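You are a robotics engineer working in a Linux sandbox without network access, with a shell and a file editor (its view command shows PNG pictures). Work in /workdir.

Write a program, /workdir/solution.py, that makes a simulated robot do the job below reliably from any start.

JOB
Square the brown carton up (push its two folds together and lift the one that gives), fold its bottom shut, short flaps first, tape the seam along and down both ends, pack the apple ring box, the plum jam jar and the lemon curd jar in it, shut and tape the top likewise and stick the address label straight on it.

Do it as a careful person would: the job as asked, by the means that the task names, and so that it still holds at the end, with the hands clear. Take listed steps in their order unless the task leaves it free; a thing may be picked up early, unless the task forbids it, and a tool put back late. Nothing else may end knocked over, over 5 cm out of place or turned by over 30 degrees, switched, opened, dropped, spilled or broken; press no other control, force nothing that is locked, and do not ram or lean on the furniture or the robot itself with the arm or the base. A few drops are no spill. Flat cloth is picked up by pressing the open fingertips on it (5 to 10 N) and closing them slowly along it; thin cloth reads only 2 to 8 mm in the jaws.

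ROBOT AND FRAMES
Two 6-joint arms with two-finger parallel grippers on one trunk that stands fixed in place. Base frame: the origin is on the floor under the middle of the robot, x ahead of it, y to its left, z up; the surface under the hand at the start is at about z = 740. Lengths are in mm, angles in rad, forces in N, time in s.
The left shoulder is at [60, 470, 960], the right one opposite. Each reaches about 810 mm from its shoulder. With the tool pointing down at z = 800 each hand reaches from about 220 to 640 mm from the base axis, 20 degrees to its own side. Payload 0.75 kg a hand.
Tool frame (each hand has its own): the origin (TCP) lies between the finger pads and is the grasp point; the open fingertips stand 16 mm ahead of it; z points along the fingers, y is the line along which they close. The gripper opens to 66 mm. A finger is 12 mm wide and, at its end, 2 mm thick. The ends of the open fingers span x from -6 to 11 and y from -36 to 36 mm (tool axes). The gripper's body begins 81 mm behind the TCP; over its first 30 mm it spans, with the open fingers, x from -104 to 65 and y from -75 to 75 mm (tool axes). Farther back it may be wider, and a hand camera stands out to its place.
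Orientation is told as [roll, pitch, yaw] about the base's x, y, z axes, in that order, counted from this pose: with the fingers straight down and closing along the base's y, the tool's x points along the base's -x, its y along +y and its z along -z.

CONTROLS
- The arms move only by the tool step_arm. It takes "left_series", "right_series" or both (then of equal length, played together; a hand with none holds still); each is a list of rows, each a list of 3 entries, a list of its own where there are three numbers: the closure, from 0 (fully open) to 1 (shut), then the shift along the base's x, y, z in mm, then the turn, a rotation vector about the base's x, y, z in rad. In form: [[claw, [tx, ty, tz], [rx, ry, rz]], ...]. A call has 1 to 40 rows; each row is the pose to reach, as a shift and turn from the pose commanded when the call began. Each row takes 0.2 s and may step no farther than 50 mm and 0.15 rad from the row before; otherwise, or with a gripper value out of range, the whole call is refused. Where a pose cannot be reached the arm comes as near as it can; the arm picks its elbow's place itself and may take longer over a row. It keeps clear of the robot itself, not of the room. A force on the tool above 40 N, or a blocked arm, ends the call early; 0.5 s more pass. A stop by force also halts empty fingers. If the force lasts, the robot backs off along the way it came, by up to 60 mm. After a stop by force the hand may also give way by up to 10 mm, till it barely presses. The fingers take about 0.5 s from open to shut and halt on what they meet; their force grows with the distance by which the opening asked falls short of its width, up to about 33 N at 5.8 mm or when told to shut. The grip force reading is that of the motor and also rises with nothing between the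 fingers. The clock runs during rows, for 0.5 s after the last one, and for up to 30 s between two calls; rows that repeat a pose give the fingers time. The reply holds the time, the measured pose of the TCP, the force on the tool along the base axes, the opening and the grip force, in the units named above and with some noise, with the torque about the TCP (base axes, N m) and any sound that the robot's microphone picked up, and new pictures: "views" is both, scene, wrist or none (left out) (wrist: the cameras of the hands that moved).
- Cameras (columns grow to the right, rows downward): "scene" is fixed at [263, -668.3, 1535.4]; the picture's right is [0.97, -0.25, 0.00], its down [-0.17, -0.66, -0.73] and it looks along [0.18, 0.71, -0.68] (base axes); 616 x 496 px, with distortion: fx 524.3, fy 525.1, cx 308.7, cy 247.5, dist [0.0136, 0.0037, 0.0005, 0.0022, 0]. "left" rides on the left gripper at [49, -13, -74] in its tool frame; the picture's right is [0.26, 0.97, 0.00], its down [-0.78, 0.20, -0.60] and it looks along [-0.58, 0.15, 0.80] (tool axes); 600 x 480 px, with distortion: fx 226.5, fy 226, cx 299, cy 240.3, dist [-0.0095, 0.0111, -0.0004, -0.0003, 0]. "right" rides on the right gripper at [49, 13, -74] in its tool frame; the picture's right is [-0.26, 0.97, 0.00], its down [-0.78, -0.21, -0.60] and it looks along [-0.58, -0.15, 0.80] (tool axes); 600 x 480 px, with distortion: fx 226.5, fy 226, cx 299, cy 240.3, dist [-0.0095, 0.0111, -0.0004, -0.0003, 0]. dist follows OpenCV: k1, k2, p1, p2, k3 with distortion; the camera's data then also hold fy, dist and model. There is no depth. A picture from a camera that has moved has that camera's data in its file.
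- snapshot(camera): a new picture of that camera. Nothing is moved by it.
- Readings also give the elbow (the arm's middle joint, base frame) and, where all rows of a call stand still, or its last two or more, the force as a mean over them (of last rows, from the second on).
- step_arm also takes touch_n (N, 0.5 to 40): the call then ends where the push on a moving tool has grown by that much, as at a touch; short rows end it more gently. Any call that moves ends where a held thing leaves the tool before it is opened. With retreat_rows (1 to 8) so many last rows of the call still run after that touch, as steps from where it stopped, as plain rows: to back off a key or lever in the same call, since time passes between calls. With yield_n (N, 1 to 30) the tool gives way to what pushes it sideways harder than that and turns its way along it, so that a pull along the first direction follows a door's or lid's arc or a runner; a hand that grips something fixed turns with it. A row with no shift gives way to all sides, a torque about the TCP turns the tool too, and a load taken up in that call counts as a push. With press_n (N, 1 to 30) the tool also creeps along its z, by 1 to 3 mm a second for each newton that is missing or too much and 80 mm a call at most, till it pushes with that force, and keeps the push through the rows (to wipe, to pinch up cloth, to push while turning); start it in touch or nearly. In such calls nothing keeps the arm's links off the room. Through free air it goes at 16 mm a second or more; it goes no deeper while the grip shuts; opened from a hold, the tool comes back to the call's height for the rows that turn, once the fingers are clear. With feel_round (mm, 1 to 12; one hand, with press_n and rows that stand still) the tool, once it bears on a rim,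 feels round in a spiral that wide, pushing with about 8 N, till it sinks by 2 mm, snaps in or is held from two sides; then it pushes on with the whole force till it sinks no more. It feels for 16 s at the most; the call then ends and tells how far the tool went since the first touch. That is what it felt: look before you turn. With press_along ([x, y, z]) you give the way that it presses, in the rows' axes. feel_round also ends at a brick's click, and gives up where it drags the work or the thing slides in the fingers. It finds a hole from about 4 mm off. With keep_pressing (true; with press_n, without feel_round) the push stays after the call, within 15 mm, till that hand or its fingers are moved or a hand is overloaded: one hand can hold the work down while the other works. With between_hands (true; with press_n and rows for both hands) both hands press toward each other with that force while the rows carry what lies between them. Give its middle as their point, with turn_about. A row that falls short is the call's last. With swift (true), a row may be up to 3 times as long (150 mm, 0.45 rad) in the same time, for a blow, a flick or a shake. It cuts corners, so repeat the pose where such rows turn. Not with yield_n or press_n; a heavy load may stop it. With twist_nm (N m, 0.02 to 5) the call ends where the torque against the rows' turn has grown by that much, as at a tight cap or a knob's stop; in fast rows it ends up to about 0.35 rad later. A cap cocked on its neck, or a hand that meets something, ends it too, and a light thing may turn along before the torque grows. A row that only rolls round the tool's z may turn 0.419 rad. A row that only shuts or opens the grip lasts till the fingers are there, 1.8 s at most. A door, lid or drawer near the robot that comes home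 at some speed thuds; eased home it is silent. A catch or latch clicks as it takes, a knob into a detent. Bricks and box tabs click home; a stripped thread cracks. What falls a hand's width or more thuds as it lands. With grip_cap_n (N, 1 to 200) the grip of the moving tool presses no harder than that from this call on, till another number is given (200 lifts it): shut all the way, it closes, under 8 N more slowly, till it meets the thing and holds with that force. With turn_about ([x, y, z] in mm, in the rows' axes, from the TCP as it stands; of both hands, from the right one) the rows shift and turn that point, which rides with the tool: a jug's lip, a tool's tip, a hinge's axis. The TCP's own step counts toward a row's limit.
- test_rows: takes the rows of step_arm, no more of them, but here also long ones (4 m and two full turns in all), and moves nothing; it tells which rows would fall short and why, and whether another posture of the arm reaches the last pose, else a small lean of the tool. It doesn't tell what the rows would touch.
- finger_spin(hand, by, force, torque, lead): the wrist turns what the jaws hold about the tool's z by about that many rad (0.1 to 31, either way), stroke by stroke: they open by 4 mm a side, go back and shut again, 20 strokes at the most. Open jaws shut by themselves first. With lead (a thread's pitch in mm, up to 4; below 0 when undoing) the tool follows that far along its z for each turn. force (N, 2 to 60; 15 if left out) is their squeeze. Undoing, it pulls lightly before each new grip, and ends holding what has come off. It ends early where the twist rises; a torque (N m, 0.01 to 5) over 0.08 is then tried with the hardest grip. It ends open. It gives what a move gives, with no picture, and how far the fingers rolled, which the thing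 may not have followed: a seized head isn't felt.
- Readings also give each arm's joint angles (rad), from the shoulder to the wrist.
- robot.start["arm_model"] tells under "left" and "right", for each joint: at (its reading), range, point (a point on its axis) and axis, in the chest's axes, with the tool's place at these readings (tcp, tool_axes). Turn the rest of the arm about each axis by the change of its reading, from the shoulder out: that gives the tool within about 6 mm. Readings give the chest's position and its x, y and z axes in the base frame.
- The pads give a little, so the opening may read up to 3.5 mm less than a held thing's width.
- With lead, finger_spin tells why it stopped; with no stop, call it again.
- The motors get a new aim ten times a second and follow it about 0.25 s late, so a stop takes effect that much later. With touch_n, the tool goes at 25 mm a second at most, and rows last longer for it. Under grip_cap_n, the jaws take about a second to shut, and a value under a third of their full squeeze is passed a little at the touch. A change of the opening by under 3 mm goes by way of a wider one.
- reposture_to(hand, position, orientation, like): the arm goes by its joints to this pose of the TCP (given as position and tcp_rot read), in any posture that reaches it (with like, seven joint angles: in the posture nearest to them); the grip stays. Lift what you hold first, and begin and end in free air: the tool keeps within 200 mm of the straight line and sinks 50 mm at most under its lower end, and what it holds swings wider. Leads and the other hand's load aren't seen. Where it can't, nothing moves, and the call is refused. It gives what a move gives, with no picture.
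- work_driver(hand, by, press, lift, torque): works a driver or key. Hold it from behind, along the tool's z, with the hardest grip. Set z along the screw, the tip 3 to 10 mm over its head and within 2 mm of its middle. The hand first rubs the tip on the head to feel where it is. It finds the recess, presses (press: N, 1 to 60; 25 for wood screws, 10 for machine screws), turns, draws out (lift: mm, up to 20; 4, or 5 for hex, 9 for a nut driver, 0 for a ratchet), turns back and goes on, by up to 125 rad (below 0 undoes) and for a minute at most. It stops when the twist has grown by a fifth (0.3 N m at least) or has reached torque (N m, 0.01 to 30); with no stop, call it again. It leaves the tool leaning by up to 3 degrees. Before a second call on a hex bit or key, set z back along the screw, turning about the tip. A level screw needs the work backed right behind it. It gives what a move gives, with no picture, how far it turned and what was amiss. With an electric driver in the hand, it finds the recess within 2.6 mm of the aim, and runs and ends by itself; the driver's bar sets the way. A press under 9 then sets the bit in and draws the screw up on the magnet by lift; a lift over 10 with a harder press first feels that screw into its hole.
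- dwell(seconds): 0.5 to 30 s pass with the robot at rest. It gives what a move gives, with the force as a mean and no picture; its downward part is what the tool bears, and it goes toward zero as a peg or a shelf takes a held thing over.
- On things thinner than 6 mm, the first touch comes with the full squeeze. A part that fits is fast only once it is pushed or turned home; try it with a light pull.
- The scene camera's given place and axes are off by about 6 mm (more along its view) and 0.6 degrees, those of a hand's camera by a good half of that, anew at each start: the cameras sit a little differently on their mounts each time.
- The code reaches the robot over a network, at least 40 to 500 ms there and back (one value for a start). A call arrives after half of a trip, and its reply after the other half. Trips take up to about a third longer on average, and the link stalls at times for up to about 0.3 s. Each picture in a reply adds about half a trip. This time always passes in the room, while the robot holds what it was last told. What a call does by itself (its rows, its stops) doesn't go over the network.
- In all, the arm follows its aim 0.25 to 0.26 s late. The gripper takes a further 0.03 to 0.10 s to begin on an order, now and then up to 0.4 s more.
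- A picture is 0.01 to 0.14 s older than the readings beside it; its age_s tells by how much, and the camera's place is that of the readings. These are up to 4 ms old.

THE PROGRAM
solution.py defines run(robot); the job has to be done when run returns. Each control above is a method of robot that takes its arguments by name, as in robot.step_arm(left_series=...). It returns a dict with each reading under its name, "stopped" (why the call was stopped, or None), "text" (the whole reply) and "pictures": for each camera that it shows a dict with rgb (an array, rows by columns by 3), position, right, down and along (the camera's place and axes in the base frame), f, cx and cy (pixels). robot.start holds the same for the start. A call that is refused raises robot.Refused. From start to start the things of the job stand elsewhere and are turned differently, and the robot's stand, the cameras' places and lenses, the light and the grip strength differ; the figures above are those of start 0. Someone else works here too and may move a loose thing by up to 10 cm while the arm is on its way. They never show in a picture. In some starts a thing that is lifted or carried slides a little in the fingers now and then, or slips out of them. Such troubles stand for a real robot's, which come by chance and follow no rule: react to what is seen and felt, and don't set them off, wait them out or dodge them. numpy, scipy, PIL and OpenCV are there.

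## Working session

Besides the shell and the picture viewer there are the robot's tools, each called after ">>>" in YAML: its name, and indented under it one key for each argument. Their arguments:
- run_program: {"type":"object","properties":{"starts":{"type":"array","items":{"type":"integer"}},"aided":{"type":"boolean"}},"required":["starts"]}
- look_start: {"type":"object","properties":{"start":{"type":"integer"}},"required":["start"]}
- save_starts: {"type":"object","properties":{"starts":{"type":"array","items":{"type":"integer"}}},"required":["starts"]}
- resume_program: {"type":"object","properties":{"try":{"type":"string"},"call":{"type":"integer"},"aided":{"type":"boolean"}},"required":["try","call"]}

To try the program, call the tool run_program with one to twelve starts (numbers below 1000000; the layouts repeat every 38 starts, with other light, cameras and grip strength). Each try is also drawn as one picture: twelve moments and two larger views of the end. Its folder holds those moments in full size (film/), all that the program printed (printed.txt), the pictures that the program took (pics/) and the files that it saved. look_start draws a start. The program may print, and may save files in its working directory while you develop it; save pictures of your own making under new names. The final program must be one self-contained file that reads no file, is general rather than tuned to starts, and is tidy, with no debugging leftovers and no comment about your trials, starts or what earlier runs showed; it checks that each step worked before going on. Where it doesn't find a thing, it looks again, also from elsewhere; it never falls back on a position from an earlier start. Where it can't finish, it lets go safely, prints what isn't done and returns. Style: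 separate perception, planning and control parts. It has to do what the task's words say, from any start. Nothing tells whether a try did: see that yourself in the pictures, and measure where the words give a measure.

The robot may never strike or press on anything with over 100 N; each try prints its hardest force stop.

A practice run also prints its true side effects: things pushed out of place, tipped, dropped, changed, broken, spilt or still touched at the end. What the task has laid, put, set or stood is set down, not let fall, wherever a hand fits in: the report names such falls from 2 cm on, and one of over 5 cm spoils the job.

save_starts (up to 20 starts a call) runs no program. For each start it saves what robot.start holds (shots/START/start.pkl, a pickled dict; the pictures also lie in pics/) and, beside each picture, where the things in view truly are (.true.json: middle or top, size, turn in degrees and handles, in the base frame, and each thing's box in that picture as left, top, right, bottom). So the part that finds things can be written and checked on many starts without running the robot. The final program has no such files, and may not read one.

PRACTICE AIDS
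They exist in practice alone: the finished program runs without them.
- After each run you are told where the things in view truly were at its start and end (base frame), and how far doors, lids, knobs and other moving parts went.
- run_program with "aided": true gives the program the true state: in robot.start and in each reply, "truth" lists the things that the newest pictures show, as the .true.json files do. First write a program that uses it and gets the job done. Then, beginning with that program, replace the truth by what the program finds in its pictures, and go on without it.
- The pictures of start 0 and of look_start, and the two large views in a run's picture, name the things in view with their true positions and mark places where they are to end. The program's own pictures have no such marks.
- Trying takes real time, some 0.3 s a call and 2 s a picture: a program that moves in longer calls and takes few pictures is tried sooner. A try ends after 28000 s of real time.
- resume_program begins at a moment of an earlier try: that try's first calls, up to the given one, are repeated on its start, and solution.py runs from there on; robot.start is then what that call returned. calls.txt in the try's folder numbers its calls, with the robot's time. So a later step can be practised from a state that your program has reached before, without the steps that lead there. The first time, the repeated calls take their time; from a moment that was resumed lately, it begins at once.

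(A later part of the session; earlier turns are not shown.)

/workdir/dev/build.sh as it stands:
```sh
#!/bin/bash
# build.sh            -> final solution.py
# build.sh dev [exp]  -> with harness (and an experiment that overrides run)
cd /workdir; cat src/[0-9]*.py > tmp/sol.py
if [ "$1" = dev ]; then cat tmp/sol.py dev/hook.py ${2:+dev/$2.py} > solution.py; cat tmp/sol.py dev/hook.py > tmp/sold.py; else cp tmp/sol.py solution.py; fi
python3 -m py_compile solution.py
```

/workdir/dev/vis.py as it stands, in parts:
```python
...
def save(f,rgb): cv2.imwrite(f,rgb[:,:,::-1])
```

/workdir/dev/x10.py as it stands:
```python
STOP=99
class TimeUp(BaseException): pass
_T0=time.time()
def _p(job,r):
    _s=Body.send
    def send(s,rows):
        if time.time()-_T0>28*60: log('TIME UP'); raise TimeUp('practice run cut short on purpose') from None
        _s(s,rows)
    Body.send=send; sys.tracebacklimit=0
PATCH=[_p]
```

```bash
cd /workdir; dev/build.sh; for s in 205 206 207 213 204; do echo $s $(tail -1 runs/087_start$s/calls.txt); done; for f in $(ls -t runs/*/log.txt | grep -v 088 | head -14); do echo $f $(grep -h "^== [2345] \|> fold_left_flap" $f | head -5 | sed 's/.*\(== [0-9]\|fold_left\).* t=/\1 t=/' | tr '\n' ';'); done; nproc
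```

```text
205 779 1441.0 s step_arm
206 209 439.3 s step_arm
207 434 858.1 s step_arm
213 293 588.2 s step_arm
204 719 1311.3 s snapshot
runs/084_start192/log.txt
runs/084_start187/log.txt == 2 t=164 real=261;
runs/084_start188/log.txt
runs/081_start126/log.txt == 2 t=170 real=480;== 3 t=354 real=763;== 4 t=404 real=832;fold_left t=462;== 5 t=526 real=1041;
runs/081_start139/log.txt == 2 t=188 real=474;== 3 t=275 real=613;== 4 t=326 real=688;fold_left t=382;== 5 t=454 real=913;
runs/081_start143/log.txt == 2 t=223 real=556;== 3 t=316 real=704;== 4 t=367 real=782;fold_left t=424;== 5 t=496 real=1010;
runs/081_start123/log.txt == 2 t=117 real=386;== 3 t=306 real=693;== 4 t=354 real=761;fold_left t=411;== 5 t=482 real=984;
runs/081_start124/log.txt == 2 t=135 real=389;== 3 t=225 real=545;== 4 t=277 real=626;fold_left t=337;== 5 t=406 real=862;
runs/081_start117/log.txt == 2 t=197 real=492;== 3 t=295 real=637;== 4 t=347 real=709;fold_left t=410;== 5 t=487 real=938;
runs/081_start125/log.txt == 2 t=168 real=490;== 3 t=337 real=760;== 4 t=384 real=827;fold_left t=434;== 5 t=496 real=1030;
runs/081_start115/log.txt == 2 t=161 real=460;== 3 t=241 real=592;== 4 t=290 real=662;fold_left t=346;== 5 t=410 real=870;
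runs/081_start141/log.txt == 2 t=172 real=480;== 3 t=251 real=615;== 4 t=297 real=690;fold_left t=348;== 5 t=409 real=898;
runs/081_start135/log.txt == 2 t=130 real=332;== 3 t=216 real=498;== 4 t=270 real=596;fold_left t=327;== 5 t=395 real=822;
runs/081_start136/log.txt == 2 t=172 real=464;== 3 t=249 real=595;== 4 t=292 real=663;fold_left t=344;== 5 t=407 real=875;
2
```

```bash
cd /workdir; sed -i 's/28\*60/17*60/; s/; sys.tracebacklimit=0//; s/^STOP=99/STOP=4/' dev/x10.py; dev/build.sh dev x10; tail -10 solution.py
```

```text
STOP=4
class TimeUp(BaseException): pass
_T0=time.time()
def _p(job,r):
    _s=Body.send
    def send(s,rows):
        if time.time()-_T0>17*60: log('TIME UP'); raise TimeUp('practice run cut short on purpose') from None
        _s(s,rows)
    Body.send=send
PATCH=[_p]
```

>>> run_program:
  starts: [206,135,124,115]
  aided: true

```text
start 206: the program crashed; ended at 382 s after 193 calls; force stops 0; side effects: pc carton left bottom is still touched; pc carton right bottom is still touched; pc carton front bottom is still touched; picture: runs/089_start206/film.png
truly, at the start (base frame, mm): brown carton middle [467.0, -172.0, 744.0], turned -85.0 degrees; apple ring box middle [552.0, 19.0, 771.0], turned 3.0 degrees; brown carton inside top [425.0, -176.0, 825.0], turned -85.0 degrees; plum jam jar middle [407.0, 46.0, 775.0], turned 97.0 degrees; lemon curd jar middle [384.0, 128.0, 775.0], turned 80.0 degrees; address label middle [603.0, 137.0, 815.0], turned -100.0 degrees; brown carton left bottom flap middle [380.0, -155.0, 750.0], turned to 0.0 degrees (shut 90.0, open 0.0); brown carton front bottom flap middle [379.0, -180.0, 744.0], turned to 0.0 degrees (shut 90.0, open 0.0); brown carton back bottom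 flap middle [393.0, -339.0, 753.0], turned to 0.0 degrees (shut 90.0, open 0.0); brown carton left wall middle [465.0, -147.0, 750.0], turned to 2.0 degrees (shut 90.0, open 0.0); brown carton right bottom flap middle [399.0, -364.0, 747.0], turned to -0.0 degrees (shut 90.0, open 0.0); brown carton back wall middle [482.0, -331.0, 753.0], turned to 178.0 degrees (shut 90.0, open 0.0); brown carton right wall middle [484.0, -357.0, 747.0], turned to 2.0 degrees (shut 90.0, open 0.0); brown carton left top flap middle [549.0, -139.0, 750.0], turned to 0.0 degrees (shut 90.0, open 0.0); brown carton front top flap middle [556.0, -164.0, 744.0], turned to 0.0 degrees (shut 90.0, open 0.0); brown carton back top flap middle [570.0, -323.0, 753.0], turned to 0.0 degrees (shut 90.0, open 0.0)
truly, at the end (base frame, mm): brown carton middle [423.0, -64.0, 871.0], turned 157.0 degrees; apple ring box middle [453.0, 148.0, 771.0], turned -90.0 degrees; brown carton inside top [392.0, -139.0, 913.0], turned 157.0 degrees; plum jam jar middle [407.0, 46.0, 775.0], turned 97.0 degrees; address label middle [603.0, 137.0, 815.0], turned -100.0 degrees; brown carton front bottom flap middle [416.0, -81.0, 955.0], turned to 27.3 degrees (shut 90.0, open 0.0); brown carton right bottom flap middle [324.0, -113.0, 900.0], turned to 112.3 degrees (shut 90.0, open 0.0); brown carton left bottom flap middle [453.0, -163.0, 900.0], turned to 111.5 degrees (shut 90.0, open 0.0); brown carton back wall middle [354.0, -212.0, 871.0], turned to 92.6 degrees (shut 90.0, open 0.0); brown carton back bottom flap middle [353.0, -213.0, 959.0], turned to -1.4 degrees (shut 90.0, open 0.0); brown carton right wall middle [290.0, -97.0, 871.0], turned to 87.4 degrees (shut 90.0, open 0.0); brown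 carton left wall middle [487.0, -179.0, 871.0], turned to 87.4 degrees (shut 90.0, open 0.0); brown carton back top flap middle [356.0, -208.0, 782.0], turned to 5.9 degrees (shut 90.0, open 0.0); brown carton front top flap middle [423.0, -64.0, 782.0], turned to 0.0 degrees (shut 90.0, open 0.0); brown carton right top flap middle [290.0, -97.0, 786.0], turned to 0.2 degrees (shut 90.0, open 0.0); brown carton left top flap middle [487.0, -179.0, 786.0], turned to 0.0 degrees (shut 90.0, open 0.0)
truly, parts that move: brown carton left bottom flap turns from 90 (shut) to 0 (open) degrees: 0 at the start, 0 to 113.4 on the way, 111.5 at the end; brown carton front bottom flap turns from 90 (shut) to 0 (open) degrees: 0 at the start, 0 to 31 on the way, 27.3 at the end; brown carton back bottom flap turns from 90 (shut) to 0 (open) degrees: 0 at the start, -2.2 to 0 on the way, -1.4 at the end; brown carton left wall turns from 90 (shut) to 0 (open) degrees: 2 at the start, 2 to 135 on the way, 87.4 at the end; brown carton right bottom flap turns from 90 (shut) to 0 (open) degrees: -0 at the start, -0 to 112.3 on the way, 112.3 at the end; brown carton back wall turns from 90 (shut) to 0 (open) degrees: 178 at the start, 45 to 178 on the way, 92.6 at the end; brown carton right wall turns from 90 (shut) to 0 (open) degrees: 2 at the start, 2 to 135 on the way, 87.4 at the end; brown carton left top flap turns from 90 (shut) to 0 (open) degrees: 0 at the start, 0 to 0 on the way, 0 at the end
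Traceback (most recent call last):
  File "solution.py", line 2784, in run
    try: step()
         ~~~~^^
  File "solution.py", line 2732, in g
    try: out=f(s,*a,**k)
             ~^^^^^^^^^^
  File "solution.py", line 2208, in fold_shut
    self.fold_left_flap()
    ~~~~~~~~~~~~~~~~~~~^^
  File "solution.py", line 2732, in g
    try: out=f(s,*a,**k)
             ~^^^^^^^^^^
  File "solution.py", line 2300, in fold_left_flap
    press(44, 50, 14, aside)
    ~~~~~^^^^^^^^^^^^^^^^^^^
  File "solution.py", line 2283, in press
    body.go({LEFT: [moved(over(angle, radius), n * aside)], RIGHT: [right.aim]},
    ~~~~~~~^^^^^^^^^^^^^^^^^^^^^^^^^^^^^^^^^^^^^^^^^^^^^^^^^^^^^^^^^^^^^^^^^^^^^
  File "solution.py", line 2754, in go
    try: _go(s,poses,*a,**k)
         ~~~^^^^^^^^^^^^^^^^
  File "solution.py", line 1549, in go
    self.play(goals, pushes or {}, closures or {}, hold)
    ~~~~~~~~~^^^^^^^^^^^^^^^^^^^^^^^^^^^^^^^^^^^^^^^^^^^
  File "solution.py", line 1579, in play
    self.send(dict(zip(rows, zip(*steps[i:i + 40]))))
    ~~~~~~~~~^^^^^^^^^^^^^^^^^^^^^^^^^^^^^^^^^^^^^^^^
  File "solution.py", line 2796, in send
    if time.time()-_T0>17*60: log('TIME UP'); raise TimeUp('practice run cut short on purpose') from None
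                                              ^^^^^^^^^^^^^^^^^^^^^^^^^^^^^^^^^^^^^^^^^^^^^^^^^^^^^^^^^^^
<run_path>.TimeUp: practice run cut short on purpose

start 135: the program ran to its end; ended at 369 s after 173 calls; force stops 0; side effects: pc carton back bottom is still touched; pc carton front bottom is still touched; picture: runs/089_start135/film.png
truly, at the start (base frame, mm): brown carton middle [417.0, -70.0, 744.0], turned -91.0 degrees; apple ring box middle [512.0, 133.0, 771.0], turned 178.0 degrees; brown carton inside top [375.0, -69.0, 825.0], turned -91.0 degrees; plum jam jar middle [339.0, 157.0, 775.0], turned 158.0 degrees; lemon curd jar middle [360.0, 254.0, 775.0], turned 26.0 degrees; address label middle [473.0, 246.0, 815.0], turned -83.0 degrees; brown carton left bottom flap middle [333.0, -44.0, 750.0], turned to 0.0 degrees (shut 90.0, open 0.0); brown carton front bottom flap middle [328.0, -69.0, 744.0], turned to 0.0 degrees (shut 90.0, open 0.0); brown carton left wall middle [418.0, -45.0, 750.0], turned to 2.0 degrees (shut 90.0, open 0.0); brown carton back bottom flap middle [327.0, -229.0, 753.0], turned to 0.0 degrees (shut 90.0, open 0.0); brown carton left top flap middle [502.0, -45.0, 750.0], turned to 0.0 degrees (shut 90.0, open 0.0); brown carton back wall middle [416.0, -230.0, 753.0], turned to 178.0 degrees (shut 90.0, open 0.0); brown carton front top flap middle [506.0, -70.0, 744.0], turned to 0.0 degrees (shut 90.0, open 0.0); brown carton right bottom flap middle [331.0, -254.0, 747.0], turned to -0.0 degrees (shut 90.0, open 0.0); brown carton back top flap middle [505.0, -230.0, 753.0], turned to 0.0 degrees (shut 90.0, open 0.0); label feeder middle [499.0, 249.0, 777.0], turned -83.0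 degrees
truly, at the end (base frame, mm): brown carton middle [403.0, -42.0, 871.0], turned 160.0 degrees; apple ring box middle [512.0, 133.0, 771.0], turned 178.0 degrees; brown carton inside top [375.0, -119.0, 913.0], turned 160.0 degrees; plum jam jar middle [339.0, 157.0, 775.0], turned 158.0 degrees; lemon curd jar middle [360.0, 254.0, 775.0], turned 26.0 degrees; address label middle [473.0, 246.0, 815.0], turned -83.0 degrees; brown carton right bottom flap middle [310.0, -97.0, 915.0], turned to 90.0 degrees (shut 90.0, open 0.0); brown carton front bottom flap middle [389.0, -80.0, 919.0], turned to 90.3 degrees (shut 90.0, open 0.0); brown carton back bottom flap middle [356.0, -156.0, 919.0], turned to 90.3 degrees (shut 90.0, open 0.0); brown carton right wall middle [272.0, -82.0, 871.0], turned to 88.1 degrees (shut 90.0, open 0.0); brown carton left bottom flap middle [435.0, -140.0, 915.0], turned to 90.0 degrees (shut 90.0, open 0.0); brown carton back wall middle [343.0, -194.0, 871.0], turned to 91.9 degrees (shut 90.0, open 0.0); brown carton left wall middle [473.0, -155.0, 871.0], turned to 88.1 degrees (shut 90.0, open 0.0); brown carton right top flap middle [272.0, -82.0, 786.0], turned to 0.2 degrees (shut 90.0, open 0.0); brown carton front top flap middle [402.0, -45.0, 782.0], turned to 4.6 degrees (shut 90.0, open 0.0); brown carton back top flap middle [343.0, -193.0, 782.0], turned to 1.9 degrees (shut 90.0, open 0.0)
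truly, parts that move: brown carton left bottom flap turns from 90 (shut) to 0 (open) degrees: 0 at the start, 0 to 112 on the way, 90 at the end; brown carton front bottom flap turns from 90 (shut) to 0 (open) degrees: 0 at the start, -0.1 to 90.3 on the way, 90.3 at the end; brown carton left wall turns from 90 (shut) to 0 (open) degrees: 2 at the start, 2 to 135 on the way, 88.1 at the end; brown carton back bottom flap turns from 90 (shut) to 0 (open) degrees: 0 at the start, -2.6 to 90.3 on the way, 90.3 at the end; brown carton left top flap turns from 90 (shut) to 0 (open) degrees: 0 at the start, 0 to 0.1 on the way, 0 at the end; brown carton back wall turns from 90 (shut) to 0 (open) degrees: 178 at the start, 45 to 178 on the way, 91.9 at the end; brown carton front top flap turns from 90 (shut) to 0 (open) degrees: 0 at the start, -1.1 to 8.7 on the way, 4.6 at the end; brown carton right bottom flap turns from 90 (shut) to 0 (open) degrees: -0 at the start, -0 to 112.1 on the way, 90 at the end
stop at 5 #173

start 124: the program ran to its end; ended at 382 s after 173 calls; force stops 0; side effects: pc carton back bottom is still touched; pc carton front bottom is still touched; picture: runs/089_start124/film.png
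truly, at the start (base frame, mm): brown carton middle [379.0, -35.0, 744.0], turned -100.0 degrees; apple ring box middle [358.0, 375.0, 771.0], turned -63.0 degrees; brown carton inside top [338.0, -28.0, 825.0], turned -100.0 degrees; plum jam jar middle [333.0, 234.0, 775.0], turned -9.0 degrees; lemon curd jar middle [422.0, 258.0, 775.0], turned 123.0 degrees; address label middle [595.0, 229.0, 815.0], turned -103.0 degrees; brown carton left wall middle [384.0, -10.0, 750.0], turned to 2.0 degrees (shut 90.0, open 0.0); brown carton left bottom flap middle [300.0, 4.0, 750.0], turned to 0.0 degrees (shut 90.0, open 0.0); brown carton front bottom flap middle [292.0, -21.0, 744.0], turned to 0.0 degrees (shut 90.0, open 0.0); brown carton back wall middle [353.0, -193.0, 753.0], turned to 178.0 degrees (shut 90.0, open 0.0); brown carton left top flap middle [467.0, -25.0, 750.0], turned to 0.0 degrees (shut 90.0, open 0.0); brown carton back bottom flap middle [265.0, -178.0, 753.0], turned to 0.0 degrees (shut 90.0, open 0.0); brown carton front top flap middle [467.0, -50.0, 744.0], turned to 0.0 degrees (shut 90.0, open 0.0); brown carton back top flap middle [441.0, -208.0, 753.0], turned to 0.0 degrees (shut 90.0, open 0.0); label feeder middle [620.0, 223.0, 777.0], turned -103.0 degrees; blue tape gun middle [457.0, -442.0, 769.0], turned 9.0 degrees
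truly, at the end (base frame, mm): brown carton middle [403.0, -34.0, 870.0], turned 159.0 degrees; apple ring box middle [358.0, 375.0, 771.0], turned -63.0 degrees; brown carton inside top [374.0, -111.0, 913.0], turned 159.0 degrees; plum jam jar middle [333.0, 234.0, 775.0], turned -9.0 degrees; lemon curd jar middle [422.0, 258.0, 775.0], turned 123.0 degrees; address label middle [595.0, 229.0, 815.0], turned -103.0 degrees; brown carton right bottom flap middle [309.0, -87.0, 915.0], turned to 90.0 degrees (shut 90.0, open 0.0); brown carton front bottom flap middle [389.0, -72.0, 918.0], turned to 90.3 degrees (shut 90.0, open 0.0); brown carton back bottom flap middle [354.0, -147.0, 919.0], turned to 90.3 degrees (shut 90.0, open 0.0); brown carton right wall middle [271.0, -71.0, 871.0], turned to 87.8 degrees (shut 90.0, open 0.0); brown carton left bottom flap middle [433.0, -132.0, 915.0], turned to 90.0 degrees (shut 90.0, open 0.0); brown carton back wall middle [339.0, -185.0, 871.0], turned to 92.2 degrees (shut 90.0, open 0.0); brown carton right top flap middle [272.0, -71.0, 786.0], turned to 0.2 degrees (shut 90.0, open 0.0); brown carton left wall middle [471.0, -148.0, 871.0], turned to 87.8 degrees (shut 90.0, open 0.0); brown carton front top flap middle [402.0, -39.0, 782.0], turned to 7.2 degrees (shut 90.0, open 0.0); brown carton back top flap middle [340.0, -182.0, 782.0], turned to 5.0 degrees (shut 90.0, open 0.0)
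truly, parts that move: brown carton left wall turns from 90 (shut) to 0 (open) degrees: 2 at the start, 2 to 135 on the way, 87.8 at the end; brown carton left bottom flap turns from 90 (shut) to 0 (open) degrees: 0 at the start, 0 to 115 on the way, 90 at the end; brown carton front bottom flap turns from 90 (shut) to 0 (open) degrees: 0 at the start, -1.2 to 90.3 on the way, 90.3 at the end; brown carton back wall turns from 90 (shut) to 0 (open) degrees: 178 at the start, 45 to 178 on the way, 92.2 at the end; brown carton left top flap turns from 90 (shut) to 0 (open) degrees: 0 at the start, 0 to 0 on the way, 0 at the end; brown carton back bottom flap turns from 90 (shut) to 0 (open) degrees: 0 at the start, -1.8 to 90.3 on the way, 90.3 at the end; brown carton front top flap turns from 90 (shut) to 0 (open) degrees: 0 at the start, -1.3 to 12.8 on the way, 7.2 at the end; brown carton back top flap turns from 90 (shut) to 0 (open) degrees: 0 at the start, -0.1 to 5 on the way, 5 at the end
stop at 5 #173

start 115: the program crashed; ended at 378 s after 183 calls; force stops 0; side effects: pc carton is still touched; pc carton back bottom is still touched; pc carton front bottom is still touched; picture: runs/089_start115/film.png
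truly, at the start (base frame, mm): brown carton middle [386.0, -99.0, 744.0], turned -94.0 degrees; apple ring box middle [561.0, 125.0, 771.0], turned 14.0 degrees; brown carton inside top [344.0, -97.0, 825.0], turned -94.0 degrees; plum jam jar middle [293.0, 258.0, 775.0], turned 118.0 degrees; lemon curd jar middle [355.0, 160.0, 775.0], turned -49.0 degrees; address label middle [497.0, 257.0, 815.0], turned -89.0 degrees; brown carton left bottom flap middle [303.0, -69.0, 750.0], turned to 0.0 degrees (shut 90.0, open 0.0); brown carton front bottom flap middle [297.0, -94.0, 744.0], turned to 0.0 degrees (shut 90.0, open 0.0); brown carton left wall middle [387.0, -74.0, 750.0], turned to 2.0 degrees (shut 90.0, open 0.0); brown carton back bottom flap middle [287.0, -253.0, 753.0], turned to 0.0 degrees (shut 90.0, open 0.0); brown carton back wall middle [376.0, -259.0, 753.0], turned to 178.0 degrees (shut 90.0, open 0.0); brown carton left top flap middle [472.0, -79.0, 750.0], turned to 0.0 degrees (shut 90.0, open 0.0); brown carton front top flap middle [475.0, -105.0, 744.0], turned to 0.0 degrees (shut 90.0, open 0.0); brown carton back top flap middle [464.0, -264.0, 753.0], turned to 0.0 degrees (shut 90.0, open 0.0); label feeder middle [523.0, 258.0, 777.0], turned -89.0 degrees
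truly, at the end (base frame, mm): brown carton middle [401.0, -36.0, 870.0], turned 160.0 degrees; apple ring box middle [561.0, 125.0, 771.0], turned 14.0 degrees; brown carton inside top [373.0, -112.0, 913.0], turned 160.0 degrees; plum jam jar middle [293.0, 258.0, 775.0], turned 118.0 degrees; lemon curd jar middle [355.0, 160.0, 775.0], turned -49.0 degrees; address label middle [497.0, 257.0, 815.0], turned -89.0 degrees; brown carton back bottom flap middle [345.0, -173.0, 957.0], turned to 20.7 degrees (shut 90.0, open 0.0); brown carton front bottom flap middle [387.0, -74.0, 918.0], turned to 90.3 degrees (shut 90.0, open 0.0); brown carton right bottom flap middle [308.0, -90.0, 915.0], turned to 90.0 degrees (shut 90.0, open 0.0); brown carton back wall middle [340.0, -187.0, 871.0], turned to 92.4 degrees (shut 90.0, open 0.0); brown carton left bottom flap middle [433.0, -132.0, 915.0], turned to 90.0 degrees (shut 90.0, open 0.0); brown carton right wall middle [270.0, -75.0, 871.0], turned to 87.6 degrees (shut 90.0, open 0.0); brown carton front top flap middle [399.0, -42.0, 782.0], turned to 8.6 degrees (shut 90.0, open 0.0); brown carton right top flap middle [270.0, -76.0, 786.0], turned to 0.3 degrees (shut 90.0, open 0.0); brown carton left top flap middle [471.0, -148.0, 786.0], turned to 0.0 degrees (shut 90.0, open 0.0); brown carton back top flap middle [339.0, -188.0, 782.0], turned to -0.2 degrees (shut 90.0, open 0.0)
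truly, parts that move: brown carton left bottom flap turns from 90 (shut) to 0 (open) degrees: 0 at the start, 0 to 113.2 on the way, 90 at the end; brown carton front bottom flap turns from 90 (shut) to 0 (open) degrees: 0 at the start, -0.8 to 90.3 on the way, 90.3 at the end; brown carton left wall turns from 90 (shut) to 0 (open) degrees: 2 at the start, 2 to 135 on the way, 87.6 at the end; brown carton back bottom flap turns from 90 (shut) to 0 (open) degrees: 0 at the start, -1.9 to 20.7 on the way, 20.7 at the end; brown carton back wall turns from 90 (shut) to 0 (open) degrees: 178 at the start, 45 to 178 on the way, 92.4 at the end; brown carton left top flap turns from 90 (shut) to 0 (open) degrees: 0 at the start, 0 to 0.1 on the way, 0 at the end; brown carton front top flap turns from 90 (shut) to 0 (open) degrees: 0 at the start, -0.8 to 8.6 on the way, 8.6 at the end; brown carton back top flap turns from 90 (shut) to 0 (open) degrees: 0 at the start, -0.2 to 3.2 on the way, -0.2 at the end
Traceback (most recent call last):
  File "solution.py", line 2784, in run
    try: step()
         ~~~~^^
  File "solution.py", line 2732, in g
    try: out=f(s,*a,**k)
             ~^^^^^^^^^^
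  File "solution.py", line 2209, in fold_shut
    self.fold_right_flap()
    ~~~~~~~~~~~~~~~~~~~~^^
  File "solution.py", line 2732, in g
    try: out=f(s,*a,**k)
             ~^^^^^^^^^^
  File "solution.py", line 2325, in fold_right_flap
    right.go(over(*stage), push=n * 3 - Z * 2, step=8, learn=EVERY_WAY, most=15)
    ~~~~~~~~^^^^^^^^^^^^^^^^^^^^^^^^^^^^^^^^^^^^^^^^^^^^^^^^^^^^^^^^^^^^^^^^^^^^
  File "solution.py", line 1461, in go
    return self.body.go({self.hand: list(poses)}, {self.hand: push}, {self.hand: closure}, **options)
           ~~~~~~~~~~~~^^^^^^^^^^^^^^^^^^^^^^^^^^^^^^^^^^^^^^^^^^^^^^^^^^^^^^^^^^^^^^^^^^^^^^^^^^^^^^
  File "solution.py", line 2754, in go
    try: _go(s,poses,*a,**k)
         ~~~^^^^^^^^^^^^^^^^
  File "solution.py", line 1549, in go
    self.play(goals, pushes or {}, closures or {}, hold)
    ~~~~~~~~~^^^^^^^^^^^^^^^^^^^^^^^^^^^^^^^^^^^^^^^^^^^
  File "solution.py", line 1579, in play
    self.send(dict(zip(rows, zip(*steps[i:i + 40]))))
    ~~~~~~~~~^^^^^^^^^^^^^^^^^^^^^^^^^^^^^^^^^^^^^^^^
  File "solution.py", line 2796, in send
    if time.time()-_T0>17*60: log('TIME UP'); raise TimeUp('practice run cut short on purpose') from None
                                              ^^^^^^^^^^^^^^^^^^^^^^^^^^^^^^^^^^^^^^^^^^^^^^^^^^^^^^^^^^^
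<run_path>.TimeUp: practice run cut short on purpose
```

```bash
cd /workdir; dev/build.sh; grep -c "truth\|open(\|pickle\|TimeUp" solution.py; python3 -c "import solution; print(solution.run)"; for d in runs/089_*; do echo $d; grep -h "fold_left_flap\|FAIL\|TIME UP" $d/log.txt | cut -c1-150; grep "^< " $d/log.txt | tail -1 | cut -c1-150; done; python3 - <<'E'
import glob
from PIL import Image
ims=[Image.open(sorted(glob.glob(f'runs/087_start{s}/pics/*_scene.png'))[-1]).convert('RGB') for s in (204,208,209,210,211,212)]
w,h=ims[0].size; m=Image.new('RGB',(3*w,2*h))
for i,x in enumerate(ims): m.paste(x,(i%3*w,i//3*h))
m.save('tmp/ends_087.png')
E
```

```text
0
<function run at 0x7f4f54d79d00>
runs/089_start115
 > fold_left_flap #158 t=334
 < fold_left_flap  [368 -118 871 -20 90] fb=90 lb=90 rb=90 ft=4 lw=89
TIME UP
< roll  [393 -126 871 -18 90] lw=88
runs/089_start124
 > fold_left_flap #135 t=311
 < fold_left_flap  [370 -114 871 -21 90] fb=90 lb=90 rb=90 bt=2 ft=5 lw=88
< fold_shut  [371 -110 870 -21 90] bb=90 fb=90 lb=90 rb=90 bt=5 ft=7 lw=88
runs/089_start135
 > fold_left_flap #135 t=299
 < fold_left_flap  [373 -117 871 -20 90] fb=90 lb=90 rb=90 bt=2 ft=6 lw=88
< fold_shut  [373 -118 871 -20 90] bb=90 fb=90 lb=90 rb=90 bt=2 ft=5 lw=88
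runs/089_start206
 > fold_left_flap #180 t=366
TIME UP
< roll  [397 -125 871 -18 90] bt=2 lw=88
```

View /workdir/tmp/ends_087.png

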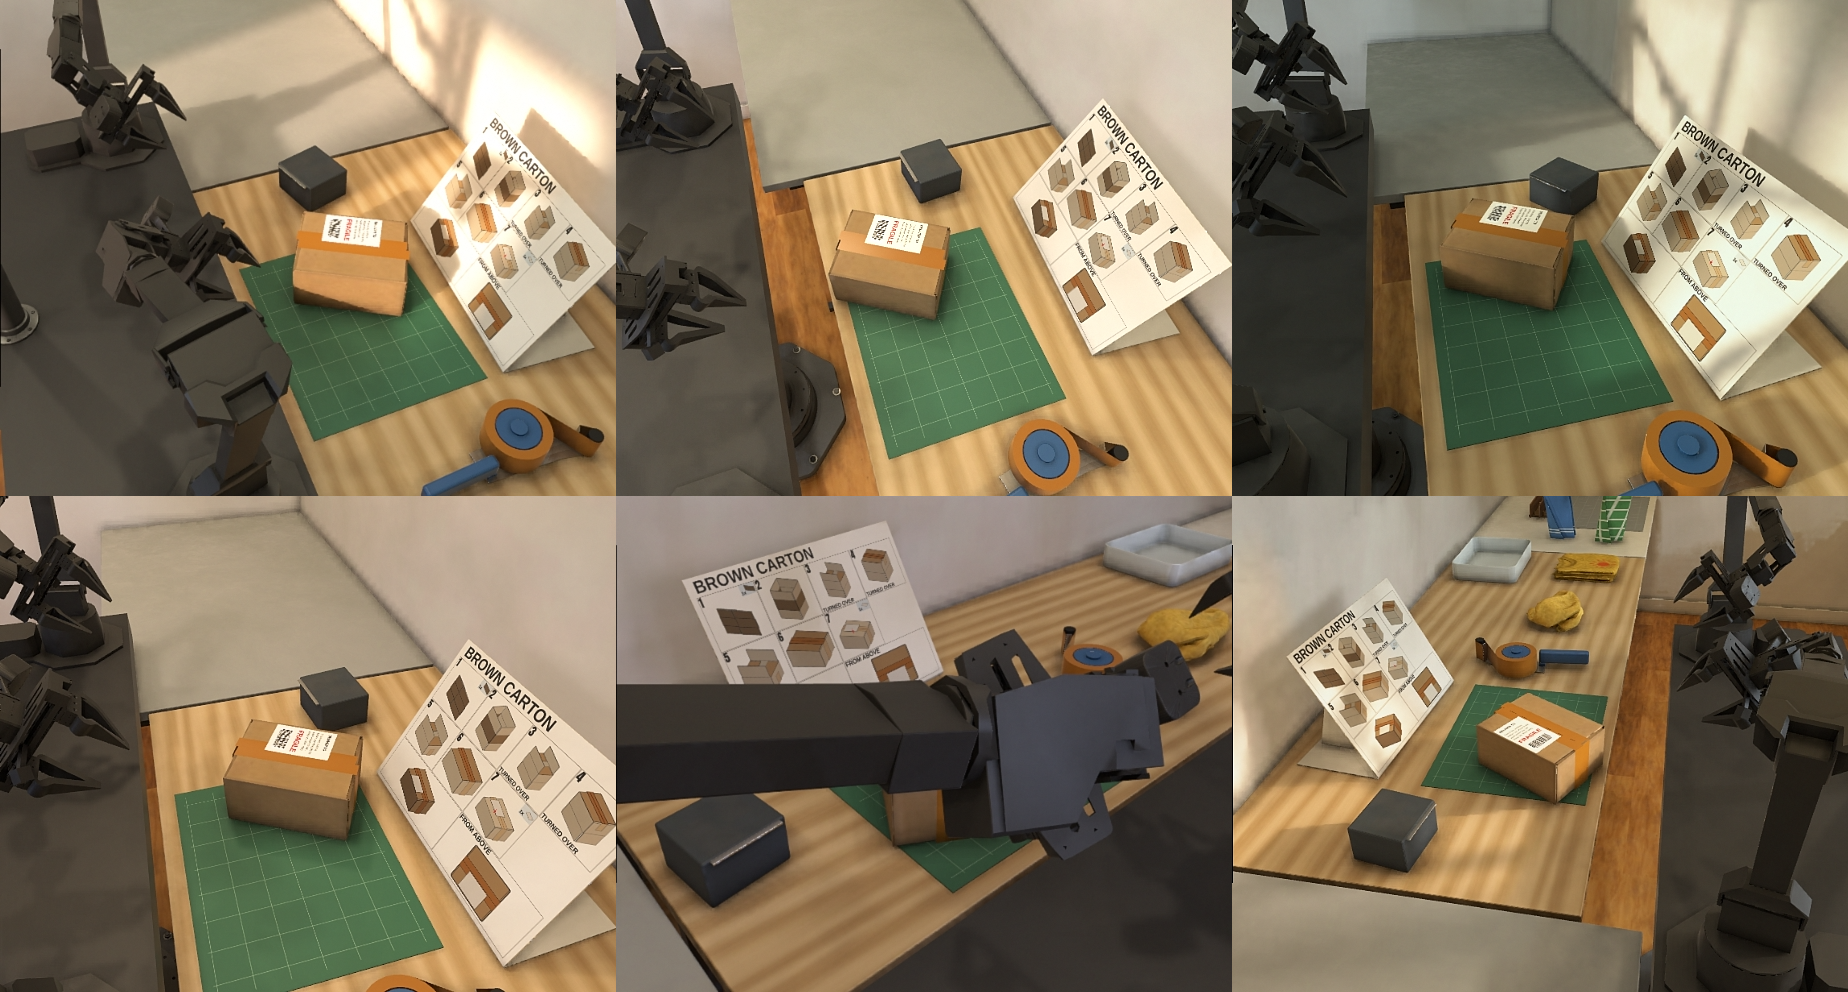

